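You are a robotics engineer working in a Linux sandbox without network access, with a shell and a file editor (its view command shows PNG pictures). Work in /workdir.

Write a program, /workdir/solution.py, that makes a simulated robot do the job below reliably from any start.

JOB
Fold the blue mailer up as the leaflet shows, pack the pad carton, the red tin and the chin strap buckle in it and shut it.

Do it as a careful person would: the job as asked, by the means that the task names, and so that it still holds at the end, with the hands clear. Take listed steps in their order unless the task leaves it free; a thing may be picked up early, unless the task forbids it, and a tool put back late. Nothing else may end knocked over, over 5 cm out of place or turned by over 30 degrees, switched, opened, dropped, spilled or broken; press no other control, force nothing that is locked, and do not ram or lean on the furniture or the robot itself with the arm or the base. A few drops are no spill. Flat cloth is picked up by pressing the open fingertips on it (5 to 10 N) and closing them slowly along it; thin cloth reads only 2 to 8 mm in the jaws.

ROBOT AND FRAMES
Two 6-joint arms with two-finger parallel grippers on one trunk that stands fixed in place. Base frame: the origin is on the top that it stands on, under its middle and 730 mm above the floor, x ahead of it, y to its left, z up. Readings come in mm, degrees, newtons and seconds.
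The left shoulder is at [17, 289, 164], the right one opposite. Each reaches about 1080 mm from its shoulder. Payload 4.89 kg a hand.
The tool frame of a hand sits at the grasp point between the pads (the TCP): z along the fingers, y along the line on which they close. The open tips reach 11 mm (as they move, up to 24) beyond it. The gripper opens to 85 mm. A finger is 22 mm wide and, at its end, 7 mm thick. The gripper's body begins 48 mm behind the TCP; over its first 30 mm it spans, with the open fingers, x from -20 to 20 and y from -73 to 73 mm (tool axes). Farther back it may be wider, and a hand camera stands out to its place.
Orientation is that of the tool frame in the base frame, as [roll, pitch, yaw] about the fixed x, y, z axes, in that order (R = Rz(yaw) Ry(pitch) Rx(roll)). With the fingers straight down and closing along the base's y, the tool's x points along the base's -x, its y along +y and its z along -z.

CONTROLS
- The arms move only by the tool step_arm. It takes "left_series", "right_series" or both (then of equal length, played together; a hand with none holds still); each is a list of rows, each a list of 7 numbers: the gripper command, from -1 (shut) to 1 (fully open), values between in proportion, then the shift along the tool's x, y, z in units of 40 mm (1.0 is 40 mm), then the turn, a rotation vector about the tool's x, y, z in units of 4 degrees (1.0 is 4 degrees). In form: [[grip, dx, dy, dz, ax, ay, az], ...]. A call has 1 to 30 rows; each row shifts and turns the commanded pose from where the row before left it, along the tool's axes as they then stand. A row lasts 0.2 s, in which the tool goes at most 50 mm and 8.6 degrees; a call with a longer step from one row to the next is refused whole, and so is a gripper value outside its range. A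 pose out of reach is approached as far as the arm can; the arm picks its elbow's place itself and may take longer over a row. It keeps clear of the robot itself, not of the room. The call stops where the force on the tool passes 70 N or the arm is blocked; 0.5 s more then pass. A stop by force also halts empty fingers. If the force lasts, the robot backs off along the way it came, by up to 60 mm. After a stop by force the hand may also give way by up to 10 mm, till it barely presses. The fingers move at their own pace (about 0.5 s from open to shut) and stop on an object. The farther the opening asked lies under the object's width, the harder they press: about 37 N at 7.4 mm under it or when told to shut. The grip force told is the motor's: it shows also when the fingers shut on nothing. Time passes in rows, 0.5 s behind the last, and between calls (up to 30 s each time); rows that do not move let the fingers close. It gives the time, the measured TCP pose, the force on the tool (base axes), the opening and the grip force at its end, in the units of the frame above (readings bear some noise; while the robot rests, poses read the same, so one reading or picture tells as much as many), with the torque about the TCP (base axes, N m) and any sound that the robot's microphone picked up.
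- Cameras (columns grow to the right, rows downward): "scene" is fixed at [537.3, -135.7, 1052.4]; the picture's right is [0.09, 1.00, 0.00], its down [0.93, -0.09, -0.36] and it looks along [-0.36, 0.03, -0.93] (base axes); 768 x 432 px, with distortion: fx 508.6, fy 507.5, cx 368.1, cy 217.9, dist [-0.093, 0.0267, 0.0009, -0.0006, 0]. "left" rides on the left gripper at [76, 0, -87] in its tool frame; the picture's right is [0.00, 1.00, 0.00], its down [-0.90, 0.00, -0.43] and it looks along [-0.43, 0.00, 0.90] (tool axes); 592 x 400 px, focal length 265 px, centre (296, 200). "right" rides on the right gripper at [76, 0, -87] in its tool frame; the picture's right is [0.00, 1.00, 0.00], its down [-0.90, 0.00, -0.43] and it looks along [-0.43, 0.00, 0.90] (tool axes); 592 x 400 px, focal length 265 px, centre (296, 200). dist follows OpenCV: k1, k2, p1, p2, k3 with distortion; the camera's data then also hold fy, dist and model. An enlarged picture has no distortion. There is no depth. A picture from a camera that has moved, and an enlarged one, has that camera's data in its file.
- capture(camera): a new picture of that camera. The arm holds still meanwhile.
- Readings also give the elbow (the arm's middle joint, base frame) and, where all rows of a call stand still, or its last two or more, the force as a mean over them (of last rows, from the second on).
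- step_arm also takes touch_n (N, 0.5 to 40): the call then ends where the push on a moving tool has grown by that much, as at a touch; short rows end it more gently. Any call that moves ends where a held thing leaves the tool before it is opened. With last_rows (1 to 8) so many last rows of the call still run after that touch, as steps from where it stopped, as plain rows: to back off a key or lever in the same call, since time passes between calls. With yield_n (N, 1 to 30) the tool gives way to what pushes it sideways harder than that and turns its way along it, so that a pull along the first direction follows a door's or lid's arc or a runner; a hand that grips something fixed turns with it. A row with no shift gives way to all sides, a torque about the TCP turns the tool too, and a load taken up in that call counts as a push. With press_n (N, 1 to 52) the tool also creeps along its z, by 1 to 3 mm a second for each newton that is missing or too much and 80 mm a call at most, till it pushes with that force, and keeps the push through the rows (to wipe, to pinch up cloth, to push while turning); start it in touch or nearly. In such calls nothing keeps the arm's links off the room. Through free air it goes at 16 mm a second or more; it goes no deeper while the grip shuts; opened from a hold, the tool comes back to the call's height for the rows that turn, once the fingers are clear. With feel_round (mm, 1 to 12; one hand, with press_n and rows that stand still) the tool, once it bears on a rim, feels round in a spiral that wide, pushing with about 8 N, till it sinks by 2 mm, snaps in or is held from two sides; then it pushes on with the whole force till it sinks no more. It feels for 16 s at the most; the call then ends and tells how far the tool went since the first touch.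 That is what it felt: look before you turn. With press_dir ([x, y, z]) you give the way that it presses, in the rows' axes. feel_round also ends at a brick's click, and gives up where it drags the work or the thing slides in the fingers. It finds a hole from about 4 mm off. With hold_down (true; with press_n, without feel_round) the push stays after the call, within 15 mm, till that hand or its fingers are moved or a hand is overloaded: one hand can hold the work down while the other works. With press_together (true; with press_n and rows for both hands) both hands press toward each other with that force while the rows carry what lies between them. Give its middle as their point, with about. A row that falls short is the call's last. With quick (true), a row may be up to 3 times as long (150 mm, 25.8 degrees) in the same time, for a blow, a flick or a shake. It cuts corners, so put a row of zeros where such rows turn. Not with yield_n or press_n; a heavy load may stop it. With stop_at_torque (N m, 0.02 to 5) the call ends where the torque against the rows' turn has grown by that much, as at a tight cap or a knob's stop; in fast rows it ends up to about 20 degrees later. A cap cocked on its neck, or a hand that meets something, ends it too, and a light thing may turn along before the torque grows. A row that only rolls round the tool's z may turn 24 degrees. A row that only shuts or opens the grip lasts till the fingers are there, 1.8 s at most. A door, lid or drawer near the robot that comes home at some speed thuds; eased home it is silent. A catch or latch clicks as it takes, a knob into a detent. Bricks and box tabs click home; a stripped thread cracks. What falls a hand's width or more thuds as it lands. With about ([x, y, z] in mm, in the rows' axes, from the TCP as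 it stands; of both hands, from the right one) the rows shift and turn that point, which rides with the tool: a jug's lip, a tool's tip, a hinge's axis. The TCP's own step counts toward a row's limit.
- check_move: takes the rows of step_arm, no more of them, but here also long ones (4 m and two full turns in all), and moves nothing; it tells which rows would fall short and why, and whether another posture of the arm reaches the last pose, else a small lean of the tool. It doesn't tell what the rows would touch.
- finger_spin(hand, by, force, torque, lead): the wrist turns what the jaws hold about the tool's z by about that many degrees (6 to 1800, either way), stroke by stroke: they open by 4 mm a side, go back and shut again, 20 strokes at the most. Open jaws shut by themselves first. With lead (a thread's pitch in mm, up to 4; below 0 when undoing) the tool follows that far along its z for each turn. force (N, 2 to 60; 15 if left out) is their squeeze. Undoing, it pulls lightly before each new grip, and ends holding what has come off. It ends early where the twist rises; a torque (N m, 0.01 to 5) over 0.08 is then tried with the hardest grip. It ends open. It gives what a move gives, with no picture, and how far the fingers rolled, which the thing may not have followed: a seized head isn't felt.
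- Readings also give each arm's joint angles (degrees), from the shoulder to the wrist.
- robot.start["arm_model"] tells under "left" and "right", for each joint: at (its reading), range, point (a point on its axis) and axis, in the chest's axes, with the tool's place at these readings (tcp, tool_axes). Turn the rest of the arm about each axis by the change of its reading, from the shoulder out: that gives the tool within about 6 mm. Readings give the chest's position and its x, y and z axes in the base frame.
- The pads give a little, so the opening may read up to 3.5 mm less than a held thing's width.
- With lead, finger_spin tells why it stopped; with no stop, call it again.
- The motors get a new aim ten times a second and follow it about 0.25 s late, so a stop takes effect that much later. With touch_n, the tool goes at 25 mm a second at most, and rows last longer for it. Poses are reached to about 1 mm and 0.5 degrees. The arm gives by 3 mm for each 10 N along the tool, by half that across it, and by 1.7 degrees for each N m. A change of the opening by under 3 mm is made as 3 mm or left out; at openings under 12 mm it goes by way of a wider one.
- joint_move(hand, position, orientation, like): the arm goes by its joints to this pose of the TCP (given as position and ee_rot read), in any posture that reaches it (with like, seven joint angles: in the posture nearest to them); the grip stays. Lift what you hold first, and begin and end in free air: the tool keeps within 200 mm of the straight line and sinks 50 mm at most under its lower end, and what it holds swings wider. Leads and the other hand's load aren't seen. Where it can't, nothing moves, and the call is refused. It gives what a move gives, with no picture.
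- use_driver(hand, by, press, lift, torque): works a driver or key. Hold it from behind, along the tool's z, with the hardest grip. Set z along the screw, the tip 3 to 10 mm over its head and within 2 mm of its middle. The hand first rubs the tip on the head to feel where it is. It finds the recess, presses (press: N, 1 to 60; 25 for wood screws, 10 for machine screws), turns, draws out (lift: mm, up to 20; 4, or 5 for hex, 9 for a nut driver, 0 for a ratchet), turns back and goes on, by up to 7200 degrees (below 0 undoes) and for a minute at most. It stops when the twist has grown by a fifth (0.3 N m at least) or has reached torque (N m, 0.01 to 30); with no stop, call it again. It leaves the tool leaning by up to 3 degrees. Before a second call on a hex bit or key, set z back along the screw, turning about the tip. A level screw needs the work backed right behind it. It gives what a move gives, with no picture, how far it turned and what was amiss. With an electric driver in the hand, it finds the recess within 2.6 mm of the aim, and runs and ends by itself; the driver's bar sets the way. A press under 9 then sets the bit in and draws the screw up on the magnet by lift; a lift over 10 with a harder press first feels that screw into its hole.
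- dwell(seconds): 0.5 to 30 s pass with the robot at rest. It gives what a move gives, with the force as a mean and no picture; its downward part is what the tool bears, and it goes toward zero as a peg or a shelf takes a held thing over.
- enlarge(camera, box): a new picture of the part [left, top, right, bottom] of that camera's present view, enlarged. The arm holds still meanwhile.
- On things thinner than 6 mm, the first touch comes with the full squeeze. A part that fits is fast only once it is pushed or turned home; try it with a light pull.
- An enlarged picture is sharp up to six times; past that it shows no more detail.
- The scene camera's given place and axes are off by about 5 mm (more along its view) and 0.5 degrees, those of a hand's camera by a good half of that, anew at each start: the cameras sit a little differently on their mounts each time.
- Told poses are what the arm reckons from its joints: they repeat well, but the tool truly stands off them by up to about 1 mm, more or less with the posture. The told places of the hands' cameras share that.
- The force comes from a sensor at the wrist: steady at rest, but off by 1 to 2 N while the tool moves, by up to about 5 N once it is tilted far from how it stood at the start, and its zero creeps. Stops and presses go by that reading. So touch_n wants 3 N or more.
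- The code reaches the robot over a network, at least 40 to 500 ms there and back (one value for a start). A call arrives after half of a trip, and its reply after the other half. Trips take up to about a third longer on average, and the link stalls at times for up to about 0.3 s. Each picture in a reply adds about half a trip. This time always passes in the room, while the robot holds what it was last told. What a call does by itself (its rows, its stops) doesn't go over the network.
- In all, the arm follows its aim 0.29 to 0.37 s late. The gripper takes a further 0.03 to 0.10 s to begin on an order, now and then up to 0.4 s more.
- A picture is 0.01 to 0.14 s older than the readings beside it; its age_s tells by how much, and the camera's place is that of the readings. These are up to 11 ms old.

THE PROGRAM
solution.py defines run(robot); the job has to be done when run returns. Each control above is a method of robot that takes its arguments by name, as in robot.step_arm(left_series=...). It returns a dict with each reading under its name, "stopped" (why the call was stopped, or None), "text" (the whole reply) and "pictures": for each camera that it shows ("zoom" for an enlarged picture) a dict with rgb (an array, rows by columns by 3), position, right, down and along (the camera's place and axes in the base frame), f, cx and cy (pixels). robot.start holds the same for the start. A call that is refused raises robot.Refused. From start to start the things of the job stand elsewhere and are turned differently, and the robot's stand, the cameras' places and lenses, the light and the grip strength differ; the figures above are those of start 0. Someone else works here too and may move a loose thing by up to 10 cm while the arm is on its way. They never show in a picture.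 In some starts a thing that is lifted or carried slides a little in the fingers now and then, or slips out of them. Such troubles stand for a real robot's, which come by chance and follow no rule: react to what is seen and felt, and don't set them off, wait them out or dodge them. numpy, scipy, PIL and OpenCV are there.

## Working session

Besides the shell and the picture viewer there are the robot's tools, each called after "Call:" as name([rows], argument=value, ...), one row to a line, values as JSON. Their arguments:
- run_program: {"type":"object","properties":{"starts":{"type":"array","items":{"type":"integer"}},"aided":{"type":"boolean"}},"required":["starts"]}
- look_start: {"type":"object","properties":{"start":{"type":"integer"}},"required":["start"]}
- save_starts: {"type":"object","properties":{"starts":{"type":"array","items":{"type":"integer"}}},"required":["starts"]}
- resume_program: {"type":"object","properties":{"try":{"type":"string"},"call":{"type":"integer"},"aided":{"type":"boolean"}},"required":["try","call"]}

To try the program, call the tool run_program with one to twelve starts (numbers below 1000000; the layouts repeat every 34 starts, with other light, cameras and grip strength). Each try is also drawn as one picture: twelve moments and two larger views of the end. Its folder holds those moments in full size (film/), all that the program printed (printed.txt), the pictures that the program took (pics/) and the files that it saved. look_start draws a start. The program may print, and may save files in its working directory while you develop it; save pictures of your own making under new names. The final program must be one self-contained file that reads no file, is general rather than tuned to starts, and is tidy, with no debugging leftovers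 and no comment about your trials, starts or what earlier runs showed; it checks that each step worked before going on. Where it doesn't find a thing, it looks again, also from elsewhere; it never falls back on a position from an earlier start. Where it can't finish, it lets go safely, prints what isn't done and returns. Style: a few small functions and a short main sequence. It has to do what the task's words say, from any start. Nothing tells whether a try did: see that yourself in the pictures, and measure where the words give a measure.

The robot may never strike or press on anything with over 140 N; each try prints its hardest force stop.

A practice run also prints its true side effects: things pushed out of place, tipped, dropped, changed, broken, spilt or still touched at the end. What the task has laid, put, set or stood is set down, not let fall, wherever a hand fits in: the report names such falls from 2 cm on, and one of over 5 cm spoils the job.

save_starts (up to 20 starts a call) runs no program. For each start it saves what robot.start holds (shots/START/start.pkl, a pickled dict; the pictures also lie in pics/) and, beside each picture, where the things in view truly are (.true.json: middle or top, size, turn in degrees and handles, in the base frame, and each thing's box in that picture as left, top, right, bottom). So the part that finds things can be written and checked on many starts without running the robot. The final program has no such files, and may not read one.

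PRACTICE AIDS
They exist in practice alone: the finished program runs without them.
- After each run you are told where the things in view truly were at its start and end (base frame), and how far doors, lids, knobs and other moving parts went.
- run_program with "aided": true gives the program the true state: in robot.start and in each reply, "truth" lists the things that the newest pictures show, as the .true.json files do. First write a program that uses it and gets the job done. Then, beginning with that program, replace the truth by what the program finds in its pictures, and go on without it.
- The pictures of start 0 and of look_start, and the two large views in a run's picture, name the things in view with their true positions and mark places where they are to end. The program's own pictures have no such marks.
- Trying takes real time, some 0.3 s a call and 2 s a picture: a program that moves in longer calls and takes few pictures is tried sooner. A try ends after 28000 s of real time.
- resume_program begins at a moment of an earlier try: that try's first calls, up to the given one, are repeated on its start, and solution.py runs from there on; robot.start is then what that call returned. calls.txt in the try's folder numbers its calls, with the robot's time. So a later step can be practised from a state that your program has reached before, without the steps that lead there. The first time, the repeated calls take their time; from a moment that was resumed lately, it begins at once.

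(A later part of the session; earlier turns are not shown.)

Call:
run_program(starts=[0,1,2,3,4,5,6,7,8,9,10,12], aided=true)

```text
start 0: the program ran to its end; ended at 1335 s after 584 calls; force stops 0; side effects: spares pads was dropped, not set down; spares tin was dropped, not set down; spares buckle was dropped, not set down; pad carton was let fall 9 cm into its place; red tin was let fall 9 cm into its place; chin strap buckle was let fall 8 cm into its place; picture: runs/096_start0/film.png
truly, at the start (base frame, mm): blue mailer middle [175.0, -87.0, 2.0], turned 60.0 degrees; pad carton middle [214.0, -429.0, 9.0], turned 128.0 degrees; blue mailer inside top [171.0, -85.0, 3.0], turned 60.0 degrees; red tin middle [255.0, 253.0, 9.0], turned 139.0 degrees; chin strap buckle middle [161.0, 295.0, 8.0], turned -29.0 degrees; vice screw bar middle [380.0, 428.0, 216.0], turned to -0.0 degrees (shut 0.0, open 200.0); blue mailer right inner wall middle [272.0, 81.0, 2.0], turned to 0.0 degrees (shut 90.0, open 0.0); blue mailer right front ear middle [307.0, -31.0, 2.0], turned to -0.0 degrees (shut 90.0, open 0.0); blue mailer right wall top middle [255.0, 51.0, 2.0], turned to 0.0 degrees (shut 90.0, open 0.0); vice jaw middle [380.0, 502.0, 240.0], slid to -0.0 (shut 0.0, open 80.0); blue mailer right outer wall middle [237.0, 21.0, 2.0], turned to -0.0 degrees (shut 90.0, open 0.0)
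truly, at the end (base frame, mm): blue mailer middle [275.0, -61.0, 2.0], turned -72.0 degrees; pad carton middle [332.0, -201.0, 9.0], turned 27.0 degrees; blue mailer inside top [279.0, -60.0, 3.0], turned -72.0 degrees; red tin middle [259.0, -9.0, 12.0], turned -24.0 degrees; chin strap buckle middle [240.0, 51.0, 8.0], turned -162.0 degrees; vice screw bar middle [380.0, 428.0, 216.0], turned to -0.0 degrees (shut 0.0, open 200.0); vice jaw middle [380.0, 502.0, 240.0], slid to -0.0 (shut 0.0, open 80.0); blue mailer right lid wing middle [363.0, -143.0, 120.0], turned to -0.2 degrees (shut 90.0, open 0.0); blue mailer right wall top middle [303.0, -147.0, 65.0], turned to 88.5 degrees (shut 90.0, open 0.0); blue mailer tuck flap middle [333.0, -42.0, 202.0], turned to -0.1 degrees (shut 90.0, open 0.0); blue mailer right outer wall middle [304.0, -150.0, 33.0], turned to 89.6 degrees (shut 90.0, open 0.0); blue mailer left lid wing middle [298.0, 57.0, 120.0], turned to 0.0 degrees (shut 90.0, open 0.0); blue mailer lid middle [331.0, -43.0, 119.0], turned to -0.7 degrees (shut 90.0, open 0.0); blue mailer back wall middle [329.0, -43.0, 33.0], turned to 89.3 degrees (shut 90.0, open 0.0); blue mailer front wall middle [221.0, -78.0, 33.0], turned to 89.0 degrees (shut 90.0, open 0.0); blue mailer left wall top middle [247.0, 25.0, 65.0], turned to 88.7 degrees (shut 90.0, open 0.0)
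truly, parts that move: vice screw bar turns from 0 (shut) to 200 (open) degrees: -0 at the start, -0 to -0 on the way, -0 at the end; blue mailer right inner wall turns from 90 (shut) to 0 (open) degrees: 0 at the start, 0 to 110 on the way, 90.8 at the end; blue mailer right front ear turns from 90 (shut) to 0 (open) degrees: -0 at the start, -27.9 to 145 on the way, 89.5 at the end; blue mailer right wall top turns from 90 (shut) to 0 (open) degrees: 0 at the start, 0 to 99.2 on the way, 88.5 at the end; vice jaw slides from 0 (shut) to 80 (open) mm: -0 at the start, -0 to -0 on the way, -0 at the end; blue mailer right outer wall turns from 90 (shut) to 0 (open) degrees: -0 at the start, -0 to 90.4 on the way, 89.6 at the end; blue mailer right back ear turns from 90 (shut) to 0 (open) degrees: 0 at the start, -45.8 to 146.7 on the way, 89.5 at the end; blue mailer right lid wing turns from 90 (shut) to 0 (open) degrees: 0 at the start, -1.3 to 1.2 on the way, -0.2 at the end
Interrupted: injected
Interrupted: the pad carton is nowhere to be seen
Interrupted: injected
Interrupted: injected
Interrupted: injected
Interrupted: injected
Interrupted: the chin strap buckle is out of reach
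Interrupted: the chin strap buckle is out of reach
Stopped: end of test. Not done: folding a wing, folding the tuck, folding a wing, shutting the lid, pressing the lid home

start 1: the program ran to its end; ended at 843 s after 343 calls; force stops 0; side effects: none; picture: runs/096_start1/film.png
truly, at the start (base frame, mm): blue mailer middle [194.0, -33.0, 2.0], turned 75.0 degrees; pad carton middle [13.0, -264.0, 9.0], turned -53.0 degrees; blue mailer inside top [191.0, -31.0, 3.0], turned 75.0 degrees; red tin middle [192.0, 347.0, 9.0], turned 174.0 degrees; chin strap buckle middle [277.0, 378.0, 8.0], turned 140.0 degrees; vice screw bar middle [380.0, 528.0, 216.0], turned to -0.0 degrees (shut 0.0, open 200.0); vice jaw middle [380.0, 602.0, 240.0], slid to -0.0 (shut 0.0, open 80.0); sanding block middle [710.0, 728.0, 185.0], turned -6.0 degrees; blue mailer front wall middle [279.0, -55.0, 2.0], turned to 0.0 degrees (shut 90.0, open 0.0); blue mailer right front ear middle [308.0, 56.0, 2.0], turned to -0.0 degrees (shut 90.0, open 0.0); blue mailer left front ear middle [248.0, -166.0, 2.0], turned to -0.0 degrees (shut 90.0, open 0.0); left finishing bench drawer middle [671.0, 796.0, 48.0], slid to 0.0 (shut 0.0, open 415.0)
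truly, at the end (base frame, mm): blue mailer middle [194.0, -33.0, 2.0], turned 75.0 degrees; pad carton middle [13.0, -264.0, 9.0], turned -53.0 degrees; blue mailer inside top [191.0, -31.0, 3.0], turned 75.0 degrees; red tin middle [192.0, 347.0, 9.0], turned 174.0 degrees; chin strap buckle middle [277.0, 378.0, 8.0], turned 140.0 degrees; vice jaw middle [380.0, 602.0, 240.0], slid to -0.0 (shut 0.0, open 80.0); blue mailer left front ear middle [248.0, -166.0, 2.0], turned to -0.0 degrees (shut 90.0, open 0.0); blue mailer right inner wall middle [245.0, 155.0, 2.0], turned to 0.0 degrees (shut 90.0, open 0.0); blue mailer right wall top middle [236.0, 122.0, 2.0], turned to 0.0 degrees (shut 90.0, open 0.0); blue mailer right front ear middle [308.0, 56.0, 2.0], turned to -0.0 degrees (shut 90.0, open 0.0); blue mailer left inner wall middle [144.0, -220.0, 2.0], turned to 0.0 degrees (shut 90.0, open 0.0); blue mailer front wall middle [279.0, -55.0, 2.0], turned to 0.0 degrees (shut 90.0, open 0.0); blue mailer left wall top middle [153.0, -187.0, 2.0], turned to 0.0 degrees (shut 90.0, open 0.0); blue mailer right outer wall middle [227.0, 88.0, 2.0], turned to -0.0 degrees (shut 90.0, open 0.0); blue mailer left outer wall middle [162.0, -153.0, 2.0], turned to -0.0 degrees (shut 90.0, open 0.0)
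truly, parts that move: vice screw bar turns from 0 (shut) to 200 (open) degrees: -0 at the start, -0 to -0 on the way, -0 at the end; vice jaw slides from 0 (shut) to 80 (open) mm: -0 at the start, -0 to -0 on the way, -0 at the end; blue mailer front wall turns from 90 (shut) to 0 (open) degrees: 0 at the start, 0 to 0 on the way, 0 at the end; blue mailer right front ear turns from 90 (shut) to 0 (open) degrees: -0 at the start, -0 to -0 on the way, -0 at the end; blue mailer left front ear turns from 90 (shut) to 0 (open) degrees: -0 at the start, -0 to -0 on the way, -0 at the end; left finishing bench drawer slides from 0 (shut) to 415 (open) mm: 0 at the start, 0 to 0 on the way, 0 at the end; blue mailer right inner wall turns from 90 (shut) to 0 (open) degrees: 0 at the start, 0 to 0 on the way, 0 at the end; blue mailer right wall top turns from 90 (shut) to 0 (open) degrees: 0 at the start, 0 to 0 on the way, 0 at the end
Stopped: the way for the mailer is not clear. Not done: clearing the way, raising the front wall, raising the back wall, turning ears in, turning ears in, rolling the right wall in, rolling the left wall in, packing the pad carton, packing the red tin, packing the chin strap buckle, folding a wing, folding the tuck, folding a wing, shutting the lid, pressing the lid home

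start 2: the program ran to its end; ended at 1282 s after 552 calls; force stops 0; side effects: spares buckle was dropped, not set down; chin strap buckle was let fall 10 cm into its place; picture: runs/096_start2/film.png
truly, at the start (base frame, mm): blue mailer middle [228.0, -16.0, 2.0], turned 87.0 degrees; pad carton middle [262.0, -329.0, 9.0], turned -100.0 degrees; blue mailer inside top [224.0, -16.0, 3.0], turned 87.0 degrees; red tin middle [214.0, 319.0, 9.0], turned 8.0 degrees; chin strap buckle middle [90.0, 266.0, 8.0], turned 80.0 degrees; vice screw bar middle [430.0, 478.0, 216.0], turned to -0.0 degrees (shut 0.0, open 200.0); vice jaw middle [430.0, 553.0, 240.0], slid to -0.0 (shut 0.0, open 80.0); blue mailer left front ear middle [309.0, -135.0, 2.0], turned to -0.0 degrees (shut 90.0, open 0.0); blue mailer right front ear middle [319.0, 95.0, 2.0], turned to -0.0 degrees (shut 90.0, open 0.0); blue mailer right inner wall middle [236.0, 178.0, 2.0], turned to 0.0 degrees (shut 90.0, open 0.0); blue mailer front wall middle [315.0, -20.0, 2.0], turned to 0.0 degrees (shut 90.0, open 0.0); blue mailer right wall top middle [235.0, 144.0, 2.0], turned to 0.0 degrees (shut 90.0, open 0.0); blue mailer right outer wall middle [233.0, 109.0, 2.0], turned to -0.0 degrees (shut 90.0, open 0.0)
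truly, at the end (base frame, mm): blue mailer middle [326.0, -62.0, 2.0], turned -72.0 degrees; pad carton middle [345.0, -98.0, 12.0], turned 18.0 degrees; blue mailer inside top [329.0, -61.0, 3.0], turned -72.0 degrees; red tin middle [339.0, -31.0, 12.0], turned 23.0 degrees; chin strap buckle middle [292.0, 50.0, 8.0], turned -160.0 degrees; blue mailer right lid wing middle [414.0, -144.0, 120.0], turned to -0.2 degrees (shut 90.0, open 0.0); blue mailer right wall top middle [354.0, -148.0, 65.0], turned to 89.9 degrees (shut 90.0, open 0.0); blue mailer tuck flap middle [382.0, -43.0, 202.0], turned to -0.0 degrees (shut 90.0, open 0.0); blue mailer right outer wall middle [355.0, -151.0, 33.0], turned to 89.6 degrees (shut 90.0, open 0.0); blue mailer right inner wall middle [352.0, -144.0, 34.0], turned to 89.5 degrees (shut 90.0, open 0.0); blue mailer left lid wing middle [348.0, 56.0, 120.0], turned to 0.1 degrees (shut 90.0, open 0.0); blue mailer lid middle [381.0, -44.0, 119.0], turned to -0.4 degrees (shut 90.0, open 0.0); blue mailer back wall middle [379.0, -44.0, 33.0], turned to 89.5 degrees (shut 90.0, open 0.0); blue mailer front wall middle [271.0, -80.0, 33.0], turned to 89.3 degrees (shut 90.0, open 0.0); blue mailer left wall top middle [297.0, 24.0, 65.0], turned to 88.9 degrees (shut 90.0, open 0.0); blue mailer left outer wall middle [296.0, 27.0, 33.0], turned to 89.6 degrees (shut 90.0, open 0.0)
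truly, parts that move: vice screw bar turns from 0 (shut) to 200 (open) degrees: -0 at the start, -0 to -0 on the way, -0 at the end; vice jaw slides from 0 (shut) to 80 (open) mm: -0 at the start, -0 to -0 on the way, -0 at the end; blue mailer left front ear turns from 90 (shut) to 0 (open) degrees: -0 at the start, -25.9 to 145.3 on the way, 89.5 at the end; blue mailer right front ear turns from 90 (shut) to 0 (open) degrees: -0 at the start, -25.9 to 144.8 on the way, 89.5 at the end; blue mailer right inner wall turns from 90 (shut) to 0 (open) degrees: 0 at the start, 0 to 108.9 on the way, 89.5 at the end; blue mailer front wall turns from 90 (shut) to 0 (open) degrees: 0 at the start, 0 to 145.8 on the way, 89.3 at the end; blue mailer right wall top turns from 90 (shut) to 0 (open) degrees: 0 at the start, 0 to 98.9 on the way, 89.9 at the end; blue mailer right outer wall turns from 90 (shut) to 0 (open) degrees: -0 at the start, -0 to 90.4 on the way, 89.6 at the end
Interrupted: injected
Interrupted: injected
Interrupted: injected
Interrupted: injected
Interrupted: injected
Interrupted: the chin strap buckle is out of reach
Interrupted: the chin strap buckle is out of reach
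Interrupted: the chin strap buckle is out of reach
Stopped: end of test. Not done: folding a wing, folding the tuck, folding a wing, shutting the lid, pressing the lid home

start 3: the program ran to its end; ended at 1124 s after 508 calls; force stops 0; side effects: spares pads was dropped, not set down; spares tin was dropped, not set down; spares buckle was dropped, not set down; pad carton was let fall 9 cm into its place; red tin was let fall 10 cm into its place; chin strap buckle was let fall 10 cm into its place; picture: runs/096_start3/film.png
truly, at the start (base frame, mm): blue mailer middle [253.0, -30.0, 2.0], turned 91.0 degrees; pad carton middle [-5.0, -256.0, 9.0], turned 95.0 degrees; blue mailer inside top [249.0, -31.0, 3.0], turned 91.0 degrees; red tin middle [170.0, 230.0, 9.0], turned -98.0 degrees; chin strap buckle middle [241.0, 331.0, 8.0], turned -136.0 degrees; vice screw bar middle [380.0, 528.0, 216.0], turned to -0.0 degrees (shut 0.0, open 200.0); vice jaw middle [380.0, 602.0, 240.0], slid to -0.0 (shut 0.0, open 80.0); blue mailer left front ear middle [342.0, -143.0, 2.0], turned to -0.0 degrees (shut 90.0, open 0.0); blue mailer front wall middle [341.0, -28.0, 2.0], turned to -0.0 degrees (shut 90.0, open 0.0); sanding block middle [710.0, 728.0, 185.0], turned -6.0 degrees; blue mailer left outer wall middle [256.0, -155.0, 2.0], turned to -0.0 degrees (shut 90.0, open 0.0); blue mailer left wall top middle [257.0, -190.0, 2.0], turned to 0.0 degrees (shut 90.0, open 0.0); blue mailer left inner wall middle [258.0, -224.0, 2.0], turned to 0.0 degrees (shut 90.0, open 0.0); blue mailer right front ear middle [337.0, 87.0, 2.0], turned to -0.0 degrees (shut 90.0, open 0.0)
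truly, at the end (base frame, mm): blue mailer middle [275.0, -60.0, 2.0], turned -73.0 degrees; pad carton middle [327.0, -196.0, 9.0], turned -153.0 degrees; blue mailer inside top [279.0, -59.0, 3.0], turned -73.0 degrees; red tin middle [259.0, 0.0, 12.0], turned 174.0 degrees; chin strap buckle middle [231.0, 46.0, 8.0], turned 13.0 degrees; blue mailer right lid wing middle [360.0, -144.0, 120.0], turned to 0.9 degrees (shut 90.0, open 0.0); vice screw bar middle [380.0, 528.0, 216.0], turned to -0.0 degrees (shut 0.0, open 200.0); blue mailer right wall top middle [301.0, -146.0, 65.0], turned to 88.8 degrees (shut 90.0, open 0.0); blue mailer tuck flap middle [331.0, -43.0, 202.0], turned to -0.0 degrees (shut 90.0, open 0.0); vice jaw middle [380.0, 602.0, 240.0], slid to -0.0 (shut 0.0, open 80.0); blue mailer right outer wall middle [302.0, -149.0, 33.0], turned to 89.6 degrees (shut 90.0, open 0.0); blue mailer right inner wall middle [300.0, -142.0, 34.0], turned to 90.5 degrees (shut 90.0, open 0.0); blue mailer left lid wing middle [299.0, 58.0, 120.0], turned to 1.4 degrees (shut 90.0, open 0.0); blue mailer lid middle [330.0, -43.0, 120.0], turned to -0.1 degrees (shut 90.0, open 0.0); blue mailer back wall middle [329.0, -43.0, 33.0], turned to 89.4 degrees (shut 90.0, open 0.0); blue mailer front wall middle [220.0, -76.0, 33.0], turned to 89.6 degrees (shut 90.0, open 0.0)
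truly, parts that move: vice screw bar turns from 0 (shut) to 200 (open) degrees: -0 at the start, -0 to -0 on the way, -0 at the end; vice jaw slides from 0 (shut) to 80 (open) mm: -0 at the start, -0 to -0 on the way, -0 at the end; blue mailer left front ear turns from 90 (shut) to 0 (open) degrees: -0 at the start, -24.8 to 143.8 on the way, 89.5 at the end; blue mailer front wall turns from 90 (shut) to 0 (open) degrees: -0 at the start, -0 to 145.4 on the way, 89.6 at the end; blue mailer left outer wall turns from 90 (shut) to 0 (open) degrees: -0 at the start, -0 to 90.4 on the way, 89.6 at the end; blue mailer left wall top turns from 90 (shut) to 0 (open) degrees: 0 at the start, -0.7 to 99.5 on the way, 92.9 at the end; blue mailer left inner wall turns from 90 (shut) to 0 (open) degrees: 0 at the start, 0 to 109.2 on the way, 86.4 at the end; blue mailer right front ear turns from 90 (shut) to 0 (open) degrees: -0 at the start, -24.8 to 144.5 on the way, 89.5 at the end
Interrupted: injected
Interrupted: the pad carton is nowhere to be seen
Interrupted: injected
Interrupted: stopped in row 27 (left hand): the held thing left the tool; the commanded pose is now the measured one
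Interrupted: injected
Stopped: end of test. Not done: folding a wing, folding the tuck, folding a wing, shutting the lid, pressing the lid home

start 4: the program ran to its end; ended at 1126 s after 489 calls; force stops 0; side effects: spares pads was dropped, not set down; pad carton was let fall 10 cm into its place; picture: runs/096_start4/film.png
truly, at the start (base frame, mm): blue mailer middle [232.0, 57.0, 2.0], turned 78.0 degrees; pad carton middle [59.0, -234.0, 9.0], turned -86.0 degrees; blue mailer inside top [228.0, 58.0, 3.0], turned 78.0 degrees; red tin middle [330.0, 318.0, 9.0], turned 106.0 degrees; chin strap buckle middle [129.0, 293.0, 8.0], turned -42.0 degrees; vice screw bar middle [430.0, 478.0, 216.0], turned to -0.0 degrees (shut 0.0, open 200.0); vice jaw middle [430.0, 552.0, 240.0], slid to -0.0 (shut 0.0, open 80.0); blue mailer right inner wall middle [272.0, 247.0, 2.0], turned to 0.0 degrees (shut 90.0, open 0.0); blue mailer right wall top middle [265.0, 214.0, 2.0], turned to 0.0 degrees (shut 90.0, open 0.0); blue mailer front wall middle [318.0, 39.0, 2.0], turned to 0.0 degrees (shut 90.0, open 0.0); blue mailer right outer wall middle [258.0, 179.0, 2.0], turned to -0.0 degrees (shut 90.0, open 0.0); blue mailer right front ear middle [340.0, 152.0, 2.0], turned to -0.0 degrees (shut 90.0, open 0.0); blue mailer left front ear middle [293.0, -73.0, 2.0], turned to -0.0 degrees (shut 90.0, open 0.0); blue mailer right back ear middle [171.0, 187.0, 2.0], turned to 0.0 degrees (shut 90.0, open 0.0); blue mailer right lid wing middle [82.0, 196.0, 2.0], turned to 0.0 degrees (shut 90.0, open 0.0); blue mailer left outer wall middle [206.0, -65.0, 2.0], turned to -0.0 degrees (shut 90.0, open 0.0)
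truly, at the end (base frame, mm): blue mailer middle [323.0, -62.0, 2.0], turned -72.0 degrees; pad carton middle [367.0, -194.0, 9.0], turned 15.0 degrees; blue mailer inside top [326.0, -60.0, 3.0], turned -72.0 degrees; red tin middle [265.0, 139.0, 9.0], turned 146.0 degrees; chin strap buckle middle [222.0, 142.0, 8.0], turned -102.0 degrees; vice screw bar middle [430.0, 478.0, 216.0], turned to -0.0 degrees (shut 0.0, open 200.0); blue mailer right lid wing middle [411.0, -144.0, 120.0], turned to 0.8 degrees (shut 90.0, open 0.0); vice jaw middle [430.0, 552.0, 240.0], slid to -0.0 (shut 0.0, open 80.0); blue mailer right wall top middle [351.0, -147.0, 65.0], turned to 87.0 degrees (shut 90.0, open 0.0); blue mailer tuck flap middle [380.0, -43.0, 202.0], turned to -0.0 degrees (shut 90.0, open 0.0); blue mailer right outer wall middle [352.0, -151.0, 33.0], turned to 89.6 degrees (shut 90.0, open 0.0); blue mailer right inner wall middle [350.0, -144.0, 34.0], turned to 92.3 degrees (shut 90.0, open 0.0); blue mailer left lid wing middle [346.0, 57.0, 120.0], turned to -0.2 degrees (shut 90.0, open 0.0); blue mailer lid middle [378.0, -43.0, 119.0], turned to -0.7 degrees (shut 90.0, open 0.0); blue mailer back wall middle [377.0, -44.0, 33.0], turned to 89.2 degrees (shut 90.0, open 0.0); blue mailer front wall middle [268.0, -79.0, 33.0], turned to 89.0 degrees (shut 90.0, open 0.0)
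truly, parts that move: vice screw bar turns from 0 (shut) to 200 (open) degrees: -0 at the start, -0 to -0 on the way, -0 at the end; vice jaw slides from 0 (shut) to 80 (open) mm: -0 at the start, -0 to -0 on the way, -0 at the end; blue mailer right inner wall turns from 90 (shut) to 0 (open) degrees: 0 at the start, 0 to 109.9 on the way, 92.3 at the end; blue mailer right wall top turns from 90 (shut) to 0 (open) degrees: 0 at the start, 0 to 98.9 on the way, 87 at the end; blue mailer front wall turns from 90 (shut) to 0 (open) degrees: 0 at the start, 0 to 146.4 on the way, 89 at the end; blue mailer right outer wall turns from 90 (shut) to 0 (open) degrees: -0 at the start, -0 to 90.4 on the way, 89.6 at the end; blue mailer right front ear turns from 90 (shut) to 0 (open) degrees: -0 at the start, -27.5 to 145.6 on the way, 89.5 at the end; blue mailer left front ear turns from 90 (shut) to 0 (open) degrees: -0 at the start, -27.5 to 145.2 on the way, 89.5 at the end
Interrupted: injected
Interrupted: the pad carton is nowhere to be seen
Interrupted: injected
Interrupted: injected
Stopped: end of test. Not done: folding a wing, folding the tuck, folding a wing, shutting the lid, pressing the lid home

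start 5: the program ran to its end; ended at 1204 s after 513 calls; force stops 0; side effects: spares pads was dropped, not set down; spares tin was dropped, not set down; spares buckle was dropped, not set down; pad carton was let fall 10 cm into its place; red tin was let fall 8 cm into its place; chin strap buckle was let fall 10 cm into its place; picture: runs/096_start5/film.png
truly, at the start (base frame, mm): blue mailer middle [225.0, 10.0, 2.0], turned 103.0 degrees; pad carton middle [142.0, -269.0, 9.0], turned 165.0 degrees; blue mailer inside top [221.0, 9.0, 3.0], turned 103.0 degrees; red tin middle [64.0, 159.0, 9.0], turned 12.0 degrees; blue mailer left front ear middle [336.0, -82.0, 2.0], turned to -0.0 degrees (shut 90.0, open 0.0); blue mailer front wall middle [311.0, 30.0, 2.0], turned to 0.0 degrees (shut 90.0, open 0.0); blue mailer left wall top middle [261.0, -145.0, 2.0], turned to 0.0 degrees (shut 90.0, open 0.0); blue mailer left outer wall middle [253.0, -112.0, 2.0], turned to -0.0 degrees (shut 90.0, open 0.0); blue mailer left inner wall middle [269.0, -179.0, 2.0], turned to 0.0 degrees (shut 90.0, open 0.0)
truly, at the end (base frame, mm): blue mailer middle [274.0, -59.0, 2.0], turned -75.0 degrees; pad carton middle [290.0, -97.0, 12.0], turned 15.0 degrees; red tin middle [265.0, -22.0, 12.0], turned -169.0 degrees; chin strap buckle middle [217.0, 47.0, 8.0], turned 30.0 degrees; blue mailer right lid wing middle [356.0, -147.0, 120.0], turned to 0.5 degrees (shut 90.0, open 0.0); blue mailer tuck flap middle [330.0, -45.0, 202.0], turned to -0.0 degrees (shut 90.0, open 0.0); blue mailer right wall top middle [297.0, -147.0, 65.0], turned to 86.0 degrees (shut 90.0, open 0.0); blue mailer right outer wall middle [297.0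, -150.0, 33.0], turned to 89.6 degrees (shut 90.0, open 0.0); blue mailer left lid wing middle [302.0, 57.0, 120.0], turned to 1.4 degrees (shut 90.0, open 0.0); blue mailer lid middle [329.0, -45.0, 120.0], turned to -0.0 degrees (shut 90.0, open 0.0); blue mailer back wall middle [329.0, -45.0, 33.0], turned to 89.5 degrees (shut 90.0, open 0.0); blue mailer left wall top middle [251.0, 28.0, 65.0], turned to 89.6 degrees (shut 90.0, open 0.0); blue mailer front wall middle [219.0, -74.0, 33.0], turned to 89.0 degrees (shut 90.0, open 0.0); blue mailer left outer wall middle [250.0, 31.0, 33.0], turned to 89.6 degrees (shut 90.0, open 0.0)
truly, parts that move: blue mailer left front ear turns from 90 (shut) to 0 (open) degrees: -0 at the start, -24.3 to 144.1 on the way, 89.5 at the end; blue mailer front wall turns from 90 (shut) to 0 (open) degrees: 0 at the start, 0 to 145.3 on the way, 89 at the end; blue mailer left wall top turns from 90 (shut) to 0 (open) degrees: 0 at the start, -0.8 to 99.5 on the way, 89.6 at the end; blue mailer left outer wall turns from 90 (shut) to 0 (open) degrees: -0 at the start, -0 to 90.4 on the way, 89.6 at the end; blue mailer left inner wall turns from 90 (shut) to 0 (open) degrees: 0 at the start, 0 to 108.5 on the way, 89.7 at the end; blue mailer right outer wall turns from 90 (shut) to 0 (open) degrees: -0 at the start, -0 to 90.4 on the way, 89.6 at the end; blue mailer right inner wall turns from 90 (shut) to 0 (open) degrees: 0 at the start, 0 to 109 on the way, 93.3 at the end; blue mailer right back ear turns from 90 (shut) to 0 (open) degrees: 0 at the start, -45.3 to 145.5 on the way, 89.5 at the end
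Interrupted: injected
Interrupted: the pad carton is nowhere to be seen
Interrupted: injected
Interrupted: injected
Interrupted: the chin strap buckle is out of reach
Stopped: end of test. Not done: folding a wing, folding the tuck, folding a wing, shutting the lid, pressing the lid home

start 6: the program ran to its end; ended at 1729 s after 628 calls; force stops 0; side effects: spares pads was dropped, not set down; spares tin was dropped, not set down; spares buckle was dropped, not set down; pad carton was let fall 7 cm into its place; red tin was let fall 10 cm into its place; chin strap buckle was let fall 8 cm into its place; picture: runs/096_start6/film.png
truly, at the start (base frame, mm): blue mailer middle [264.0, 57.0, 2.0], turned 92.0 degrees; pad carton middle [83.0, -261.0, 9.0], turned 36.0 degrees; blue mailer inside top [260.0, 57.0, 3.0], turned 92.0 degrees; red tin middle [129.0, 285.0, 9.0], turned 4.0 degrees; chin strap buckle middle [63.0, 272.0, 8.0], turned -91.0 degrees; vice screw bar middle [380.0, 528.0, 216.0], turned to -0.0 degrees (shut 0.0, open 200.0); vice jaw middle [380.0, 602.0, 240.0], slid to -0.0 (shut 0.0, open 80.0); blue mailer left front ear middle [354.0, -55.0, 2.0], turned to -0.0 degrees (shut 90.0, open 0.0); blue mailer front wall middle [352.0, 60.0, 2.0], turned to -0.0 degrees (shut 90.0, open 0.0); blue mailer left outer wall middle [268.0, -68.0, 2.0], turned to -0.0 degrees (shut 90.0, open 0.0); blue mailer left wall top middle [269.0, -102.0, 2.0], turned to 0.0 degrees (shut 90.0, open 0.0); blue mailer left inner wall middle [270.0, -137.0, 2.0], turned to 0.0 degrees (shut 90.0, open 0.0); blue mailer right front ear middle [347.0, 175.0, 2.0], turned to -0.0 degrees (shut 90.0, open 0.0); sanding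 block middle [710.0, 728.0, 185.0], turned -6.0 degrees; blue mailer right inner wall middle [258.0, 251.0, 2.0], turned to 0.0 degrees (shut 90.0, open 0.0); blue mailer right wall top middle [259.0, 217.0, 2.0], turned to 0.0 degrees (shut 90.0, open 0.0)
truly, at the end (base frame, mm): blue mailer middle [276.0, -60.0, 2.0], turned -72.0 degrees; pad carton middle [323.0, -174.0, 24.0], turned -159.0 degrees; blue mailer inside top [280.0, -59.0, 3.0], turned -72.0 degrees; red tin middle [238.0, 57.0, 9.0], turned 179.0 degrees; chin strap buckle middle [279.0, 69.0, 16.0], turned -166.0 degrees; blue mailer right lid wing middle [363.0, -143.0, 120.0], turned to 0.6 degrees (shut 90.0, open 0.0); blue mailer right wall top middle [304.0, -146.0, 65.0], turned to 90.3 degrees (shut 90.0, open 0.0); blue mailer tuck flap middle [333.0, -42.0, 202.0], turned to -0.0 degrees (shut 90.0, open 0.0); vice jaw middle [380.0, 602.0, 240.0], slid to -0.0 (shut 0.0, open 80.0); blue mailer right back ear middle [334.0, -136.0, 32.0], turned to 89.5 degrees (shut 90.0, open 0.0); blue mailer right outer wall middle [305.0, -149.0, 33.0], turned to 89.6 degrees (shut 90.0, open 0.0); blue mailer right inner wall middle [302.0, -142.0, 34.0], turned to 89.0 degrees (shut 90.0, open 0.0); blue mailer left lid wing middle [300.0, 58.0, 120.0], turned to -1.4 degrees (shut 90.0, open 0.0); blue mailer right front ear middle [273.0, -155.0, 32.0], turned to 89.5 degrees (shut 90.0, open 0.0); blue mailer lid middle [331.0, -42.0, 120.0], turned to -0.4 degrees (shut 90.0, open 0.0); blue mailer back wall middle [330.0, -43.0, 33.0], turned to 89.6 degrees (shut 90.0, open 0.0)
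truly, parts that move: vice screw bar turns from 0 (shut) to 200 (open) degrees: -0 at the start, -0 to -0 on the way, -0 at the end; vice jaw slides from 0 (shut) to 80 (open) mm: -0 at the start, -0 to -0 on the way, -0 at the end; blue mailer left front ear turns from 90 (shut) to 0 (open) degrees: -0 at the start, -25.6 to 144.4 on the way, 89.5 at the end; blue mailer front wall turns from 90 (shut) to 0 (open) degrees: -0 at the start, -0 to 145.7 on the way, 89.2 at the end; blue mailer left outer wall turns from 90 (shut) to 0 (open) degrees: -0 at the start, -0 to 90.4 on the way, 89.6 at the end; blue mailer left wall top turns from 90 (shut) to 0 (open) degrees: 0 at the start, -0.8 to 99.5 on the way, 86.5 at the end; blue mailer left inner wall turns from 90 (shut) to 0 (open) degrees: 0 at the start, 0 to 109.8 on the way, 92.8 at the end; blue mailer right front ear turns from 90 (shut) to 0 (open) degrees: -0 at the start, -25.6 to 149.5 on the way, 89.5 at the end
Interrupted: injected
Interrupted: the pad carton is out of reach
Interrupted: the pad carton is out of reach
Interrupted: the pad carton is out of reach
Interrupted: injected
Interrupted: left hand out of reach, approached as far as the arm can: row 2 (row 2: the arm would meet the robot's body; short by 14.0 mm and 0.0 degrees)
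Interrupted: left hand out of reach, approached as far as the arm can: row 1 (row 1: the arm would meet the robot's body; short by 11.0 mm and 2.0 degrees)
Interrupted: left hand out of reach, approached as far as the arm can: row 2 (row 2: the arm would meet the robot's body; short by 12.0 mm and 0.0 degrees)
Interrupted: injected
Interrupted: injected
Interrupted: injected
Stopped: end of test. Not done: folding a wing, folding the tuck, folding a wing, shutting the lid, pressing the lid home

start 7: the program ran to its end; ended at 1255 s after 556 calls; force stops 0; side effects: spares pads was dropped, not set down; pad carton was let fall 10 cm into its place; picture: runs/096_start7/film.png
truly, at the start (base frame, mm): blue mailer middle [163.0, -19.0, 2.0], turned 77.0 degrees; pad carton middle [116.0, -305.0, 9.0], turned 159.0 degrees; blue mailer inside top [159.0, -18.0, 3.0], turned 77.0 degrees; red tin middle [106.0, 224.0, 9.0], turned 50.0 degrees; chin strap buckle middle [332.0, 166.0, 8.0], turned 38.0 degrees; vice jaw middle [380.0, 602.0, 240.0], slid to -0.0 (shut 0.0, open 80.0); blue mailer right front ear middle [274.0, 73.0, 2.0], turned to -0.0 degrees (shut 90.0, open 0.0); blue mailer right inner wall middle [208.0, 170.0, 2.0], turned to 0.0 degrees (shut 90.0, open 0.0); blue mailer left front ear middle [220.0, -150.0, 2.0], turned to -0.0 degrees (shut 90.0, open 0.0)
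truly, at the end (base frame, mm): blue mailer middle [255.0, -71.0, 2.0], turned -63.0 degrees; pad carton middle [273.0, -102.0, 12.0], turned 26.0 degrees; red tin middle [235.0, 144.0, 9.0], turned -42.0 degrees; chin strap buckle middle [169.0, 138.0, 8.0], turned -75.0 degrees; vice screw bar middle [380.0, 528.0, 216.0], turned to -0.0 degrees (shut 0.0, open 200.0); blue mailer right lid wing middle [354.0, -139.0, 120.0], turned to -0.2 degrees (shut 90.0, open 0.0); blue mailer right wall top middle [296.0, -151.0, 65.0], turned to 89.2 degrees (shut 90.0, open 0.0); blue mailer tuck flap middle [306.0, -45.0, 202.0], turned to -0.1 degrees (shut 90.0, open 0.0); vice jaw middle [380.0, 602.0, 240.0], slid to -0.0 (shut 0.0, open 80.0); blue mailer right outer wall middle [297.0, -154.0, 33.0], turned to 89.6 degrees (shut 90.0, open 0.0); blue mailer right inner wall middle [294.0, -148.0, 34.0], turned to 90.2 degrees (shut 90.0, open 0.0); blue mailer lid middle [306.0, -45.0, 120.0], turned to -0.2 degrees (shut 90.0, open 0.0); blue mailer left lid wing middle [258.0, 49.0, 120.0], turned to -0.1 degrees (shut 90.0, open 0.0); blue mailer back wall middle [305.0, -45.0, 33.0], turned to 89.6 degrees (shut 90.0, open 0.0); blue mailer front wall middle [204.0, -97.0, 33.0], turned to 90.3 degrees (shut 90.0, open 0.0); blue mailer left wall top middle [213.0, 9.0, 65.0], turned to 86.8 degrees (shut 90.0, open 0.0)
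truly, parts that move: vice jaw slides from 0 (shut) to 80 (open) mm: -0 at the start, -0 to -0 on the way, -0 at the end; blue mailer right front ear turns from 90 (shut) to 0 (open) degrees: -0 at the start, -26.3 to 144.4 on the way, 89.5 at the end; blue mailer right inner wall turns from 90 (shut) to 0 (open) degrees: 0 at the start, 0 to 108.6 on the way, 90.2 at the end; blue mailer left front ear turns from 90 (shut) to 0 (open) degrees: -0 at the start, -26.3 to 144.7 on the way, 89.5 at the end; blue mailer right wall top turns from 90 (shut) to 0 (open) degrees: 0 at the start, 0 to 99.1 on the way, 89.2 at the end; blue mailer right outer wall turns from 90 (shut) to 0 (open) degrees: -0 at the start, -0 to 90.4 on the way, 89.6 at the end; blue mailer right back ear turns from 90 (shut) to 0 (open) degrees: 0 at the start, -46.7 to 145.3 on the way, 89.5 at the end; blue mailer front wall turns from 90 (shut) to 0 (open) degrees: 0 at the start, 0 to 145.9 on the way, 90.3 at the end
Interrupted: injected
Interrupted: the pad carton is nowhere to be seen
Interrupted: injected
Interrupted: left hand out of reach, approached as far as the arm can: row 1 (row 1: the arm would meet the robot's body; short by 24.0 mm and 0.0 degrees)
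Interrupted: injected
Stopped: end of test. Not done: folding a wing, folding the tuck, folding a wing, shutting the lid, pressing the lid home

start 8: the program ran to its end; ended at 1289 s after 563 calls; force stops 0; side effects: spares pads was dropped, not set down; spares tin was dropped, not set down; spares buckle was dropped, not set down; pressed on wally- with the arm or base; pad carton was let fall 10 cm into its place; red tin was let fall 10 cm into its place; picture: runs/096_start8/film.png
truly, at the start (base frame, mm): blue mailer middle [234.0, -94.0, 2.0], turned 53.0 degrees; pad carton middle [316.0, -286.0, 9.0], turned 25.0 degrees; blue mailer inside top [231.0, -92.0, 3.0], turned 53.0 degrees; red tin middle [160.0, 318.0, 9.0], turned 46.0 degrees; chin strap buckle middle [163.0, 222.0, 8.0], turned -164.0 degrees; vice screw bar middle [430.0, 478.0, 216.0], turned to -0.0 degrees (shut 0.0, open 200.0); blue mailer right inner wall middle [350.0, 62.0, 2.0], turned to 0.0 degrees (shut 90.0, open 0.0); vice jaw middle [430.0, 552.0, 240.0], slid to -0.0 (shut 0.0, open 80.0); blue mailer right wall top middle [330.0, 34.0, 2.0], turned to 0.0 degrees (shut 90.0, open 0.0); blue mailer right front ear middle [373.0, -54.0, 2.0], turned to -0.0 degrees (shut 90.0, open 0.0); blue mailer right outer wall middle [309.0, 6.0, 2.0], turned to -0.0 degrees (shut 90.0, open 0.0); blue mailer front wall middle [305.0, -146.0, 2.0], turned to 0.0 degrees (shut 90.0, open 0.0)
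truly, at the end (base frame, mm): blue mailer middle [322.0, -66.0, 2.0], turned -73.0 degrees; pad carton middle [350.0, -198.0, 9.0], turned -164.0 degrees; blue mailer inside top [326.0, -65.0, 3.0], turned -73.0 degrees; red tin middle [307.0, -26.0, 12.0], turned 151.0 degrees; chin strap buckle middle [291.0, 41.0, 18.0], turned 17.0 degrees; vice screw bar middle [430.0, 478.0, 216.0], turned to -0.0 degrees (shut 0.0, open 200.0); blue mailer right lid wing middle [408.0, -150.0, 120.0], turned to 0.7 degrees (shut 90.0, open 0.0); vice jaw middle [430.0, 552.0, 240.0], slid to -0.0 (shut 0.0, open 80.0); blue mailer right wall top middle [348.0, -152.0, 65.0], turned to 87.4 degrees (shut 90.0, open 0.0); blue mailer tuck flap middle [379.0, -49.0, 202.0], turned to -0.0 degrees (shut 90.0, open 0.0); blue mailer right outer wall middle [349.0, -155.0, 33.0], turned to 89.6 degrees (shut 90.0, open 0.0); blue mailer right inner wall middle [347.0, -149.0, 34.0], turned to 91.9 degrees (shut 90.0, open 0.0); blue mailer left lid wing middle [347.0, 52.0, 120.0], turned to -0.5 degrees (shut 90.0, open 0.0); blue mailer lid middle [378.0, -49.0, 119.0], turned to -0.3 degrees (shut 90.0, open 0.0); blue mailer back wall middle [376.0, -49.0, 33.0], turned to 89.3 degrees (shut 90.0, open 0.0); blue mailer front wall middle [267.0, -82.0, 33.0], turned to 89.0 degrees (shut 90.0, open 0.0)
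truly, parts that move: vice screw bar turns from 0 (shut) to 200 (open) degrees: -0 at the start, -0 to -0 on the way, -0 at the end; blue mailer right inner wall turns from 90 (shut) to 0 (open) degrees: 0 at the start, 0 to 109.7 on the way, 91.9 at the end; vice jaw slides from 0 (shut) to 80 (open) mm: -0 at the start, -0 to -0 on the way, -0 at the end; blue mailer right wall top turns from 90 (shut) to 0 (open) degrees: 0 at the start, 0 to 98.8 on the way, 87.4 at the end; blue mailer right front ear turns from 90 (shut) to 0 (open) degrees: -0 at the start, -27.9 to 144.8 on the way, 89.5 at the end; blue mailer right outer wall turns from 90 (shut) to 0 (open) degrees: -0 at the start, -0 to 90.4 on the way, 89.6 at the end; blue mailer front wall turns from 90 (shut) to 0 (open) degrees: 0 at the start, 0 to 147 on the way, 89 at the end; blue mailer left front ear turns from 90 (shut) to 0 (open) degrees: -0 at the start, -27.9 to 145 on the way, 89.5 at the end
topped in row 7 (right hand): the arm was blocked (upper arm on something outside); the commanded pose is now the measured one
Drawing the right hand back: stopped in row 6 (right hand): the arm was blocked (upper arm on something outside); the commanded pose is now the measured one
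Drawing the right hand back: stopped in row 6 (right hand): the arm was blocked (upper arm on something outside); the commanded pose is now the measured one
Drawing the right hand back: stopped in row 6 (right hand): the arm was blocked (upper arm on something outside); the commanded pose is now the measured one
Interrupted: right hand out of reach, approached as far as the arm can: row 1 (row 1: the arm would meet the robot's body; short by 14.0 mm and 2.0 degrees)
Drawing the right hand back: stopped in row 7 (right hand): the arm was blocked (upper arm on something outside); the commanded pose is now the measured one
Drawing the right hand back: stopped in row 6 (right hand): the arm was blocked (upper arm on something outside); the commanded pose is now the measured one
Drawing the right hand back: stopped in row 6 (right hand): the arm was blocked (upper arm on something outside); the commanded pose is now the measured one
Drawing the right hand back: stopped in row 6 (right hand): the arm was blocked (upper arm on something outside); the commanded pose is now the measured one
Interrupted: the pad carton is out of reach
Interrupted: the pad carton is out of reach
Interrupted: injected
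Interrupted: injected
Interrupted: left hand out of reach, approached as far as the arm can: row 18 (row 18: the arm would meet the robot's body; short by 3.0 mm and 4.0 degrees)
Drawing the left hand back: left hand out of reach, approached as far as the arm can: row 4 (row 4: the arm would meet the robot's body; short by 16.0 mm and 0.0 degrees)
Drawing the left hand back: left hand out of reach, approached as far as the arm can: row 4 (row 4: the arm would meet the robot's body; short by 18.0 mm and 0.0 degrees)
Drawing the left hand back: left hand out of reach, approached as far as the arm can: row 4 (row 4: the arm would meet the robot's body; short by 18.0 mm and 0.0 degrees)
Drawing the left hand back: left hand out of reach, approached as far as the arm can: row 4 (row 4: the arm would meet the robot's body; short by 18.0 mm and 0.0 degrees)
Interrupted: injected
Stopped: end of test. Not done: folding a wing, folding the tuck, folding a wing, shutting the lid, pressing the lid home

start 9: the program ran to its end; ended at 1344 s after 586 calls; force stops 0; side effects: spares pads was dropped, not set down; spares buckle was dropped, not set down; pad carton was let fall 10 cm into its place; chin strap buckle was let fall 9 cm into its place; picture: runs/096_start9/film.png
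truly, at the start (base frame, mm): blue mailer middle [260.0, -99.0, 2.0], turned 120.0 degrees; pad carton middle [329.0, -392.0, 9.0], turned 114.0 degrees; blue mailer inside top [256.0, -101.0, 3.0], turned 120.0 degrees; red tin middle [286.0, 184.0, 9.0], turned 63.0 degrees; chin strap buckle middle [66.0, 164.0, 8.0], turned -171.0 degrees; blue mailer front wall middle [336.0, -56.0, 2.0], turned to 0.0 degrees (shut 90.0, open 0.0); blue mailer right front ear middle [278.0, 44.0, 2.0], turned to -0.0 degrees (shut 90.0, open 0.0); blue mailer left inner wall middle [356.0, -268.0, 2.0], turned to 0.0 degrees (shut 90.0, open 0.0); blue mailer left front ear middle [392.0, -156.0, 2.0], turned to -0.0 degrees (shut 90.0, open 0.0)
truly, at the end (base frame, mm): blue mailer middle [327.0, -21.0, 2.0], turned -61.0 degrees; pad carton middle [361.0, -207.0, 9.0], turned 21.0 degrees; blue mailer inside top [331.0, -19.0, 3.0], turned -61.0 degrees; red tin middle [336.0, 113.0, 9.0], turned -85.0 degrees; blue mailer right lid wing middle [428.0, -86.0, 120.0], turned to 1.3 degrees (shut 90.0, open 0.0); blue mailer left lid wing middle [327.0, 99.0, 120.0], turned to 0.1 degrees (shut 90.0, open 0.0); blue mailer right wall top middle [370.0, -100.0, 65.0], turned to 89.1 degrees (shut 90.0, open 0.0); blue mailer tuck flap middle [379.0, 8.0, 202.0], turned to -0.0 degrees (shut 90.0, open 0.0); blue mailer right outer wall middle [372.0, -103.0, 33.0], turned to 89.6 degrees (shut 90.0, open 0.0); blue mailer lid middle [378.0, 7.0, 120.0], turned to -0.3 degrees (shut 90.0, open 0.0); blue mailer left wall top middle [284.0, 59.0, 65.0], turned to 87.5 degrees (shut 90.0, open 0.0); blue mailer left outer wall middle [282.0, 62.0, 33.0], turned to 89.6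 degrees (shut 90.0, open 0.0); blue mailer back wall middle [377.0, 7.0, 33.0], turned to 89.5 degrees (shut 90.0, open 0.0); blue mailer front wall middle [278.0, -47.0, 33.0], turned to 91.0 degrees (shut 90.0, open 0.0)
truly, parts that move: blue mailer front wall turns from 90 (shut) to 0 (open) degrees: 0 at the start, 0 to 144.8 on the way, 91 at the end; blue mailer right front ear turns from 90 (shut) to 0 (open) degrees: -0 at the start, -23 to 144.9 on the way, 89.5 at the end; blue mailer left inner wall turns from 90 (shut) to 0 (open) degrees: 0 at the start, 0 to 110.1 on the way, 91.9 at the end; blue mailer left front ear turns from 90 (shut) to 0 (open) degrees: -0 at the start, -23 to 144.9 on the way, 89.5 at the end; blue mailer left wall top turns from 90 (shut) to 0 (open) degrees: 0 at the start, -0.8 to 99.4 on the way, 87.5 at the end; blue mailer left outer wall turns from 90 (shut) to 0 (open) degrees: -0 at the start, -0 to 90.4 on the way, 89.6 at the end; blue mailer left back ear turns from 90 (shut) to 0 (open) degrees: 0 at the start, -34.3 to 144.7 on the way, 89.5 at the end; blue mailer right inner wall turns from 90 (shut) to 0 (open) degrees: 0 at the start, 0 to 110.5 on the way, 90.2 at the end
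Interrupted: injected
Interrupted: the pad carton is nowhere to be seen
Interrupted: injected
Interrupted: injected
Interrupted: injected
Interrupted: injected
Stopped: end of test. Not done: folding a wing, folding the tuck, folding a wing, shutting the lid, pressing the lid home

start 10: the program ran to its end; ended at 1362 s after 624 calls; force stops 0; side effects: spares pads was dropped, not set down; spares tin was dropped, not set down; spares buckle was dropped, not set down; pad carton was let fall 9 cm into its place; red tin was let fall 9 cm into its place; chin strap buckle was let fall 9 cm into its place; picture: runs/096_start10/film.png
truly, at the start (base frame, mm): blue mailer middle [255.0, -20.0, 2.0], turned 103.0 degrees; pad carton middle [239.0, -368.0, 9.0], turned 171.0 degrees; chin strap buckle middle [186.0, 249.0, 8.0], turned -175.0 degrees; vice screw bar middle [430.0, 428.0, 216.0], turned to -0.0 degrees (shut 0.0, open 200.0); blue mailer left front ear middle [366.0, -113.0, 2.0], turned to -0.0 degrees (shut 90.0, open 0.0); blue mailer left inner wall middle [299.0, -209.0, 2.0], turned to 0.0 degrees (shut 90.0, open 0.0); sanding block middle [760.0, 628.0, 185.0], turned -6.0 degrees; blue mailer left wall top middle [291.0, -176.0, 2.0], turned to 0.0 degrees (shut 90.0, open 0.0); blue mailer left outer wall middle [283.0, -142.0, 2.0], turned to -0.0 degrees (shut 90.0, open 0.0)
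truly, at the end (base frame, mm): blue mailer middle [324.0, -62.0, 2.0], turned -72.0 degrees; pad carton middle [379.0, -202.0, 9.0], turned 20.0 degrees; blue mailer inside top [328.0, -61.0, 3.0], turned -72.0 degrees; red tin middle [273.0, 81.0, 9.0], turned 137.0 degrees; chin strap buckle middle [295.0, 45.0, 18.0], turned 18.0 degrees; blue mailer right lid wing middle [412.0, -144.0, 120.0], turned to 1.3 degrees (shut 90.0, open 0.0); blue mailer right wall top middle [352.0, -148.0, 65.0], turned to 88.2 degrees (shut 90.0, open 0.0); blue mailer tuck flap middle [381.0, -43.0, 202.0], turned to -0.0 degrees (shut 90.0, open 0.0); blue mailer right outer wall middle [353.0, -151.0, 33.0], turned to 89.6 degrees (shut 90.0, open 0.0); blue mailer left lid wing middle [347.0, 56.0, 120.0], turned to -1.2 degrees (shut 90.0, open 0.0); blue mailer lid middle [380.0, -44.0, 119.0], turned to -0.6 degrees (shut 90.0, open 0.0); blue mailer back wall middle [378.0, -44.0, 33.0], turned to 89.4 degrees (shut 90.0, open 0.0); blue mailer front wall middle [270.0, -80.0, 33.0], turned to 89.1 degrees (shut 90.0, open 0.0); blue mailer left wall top middle [296.0, 24.0, 65.0], turned to 87.8 degrees (shut 90.0, open 0.0); blue mailer left outer wall middle [295.0, 27.0, 33.0], turned to 89.6 degrees (shut 90.0, open 0.0); blue mailer left inner wall middle [297.0, 20.0, 34.0], turned to 91.6 degrees (shut 90.0, open 0.0)
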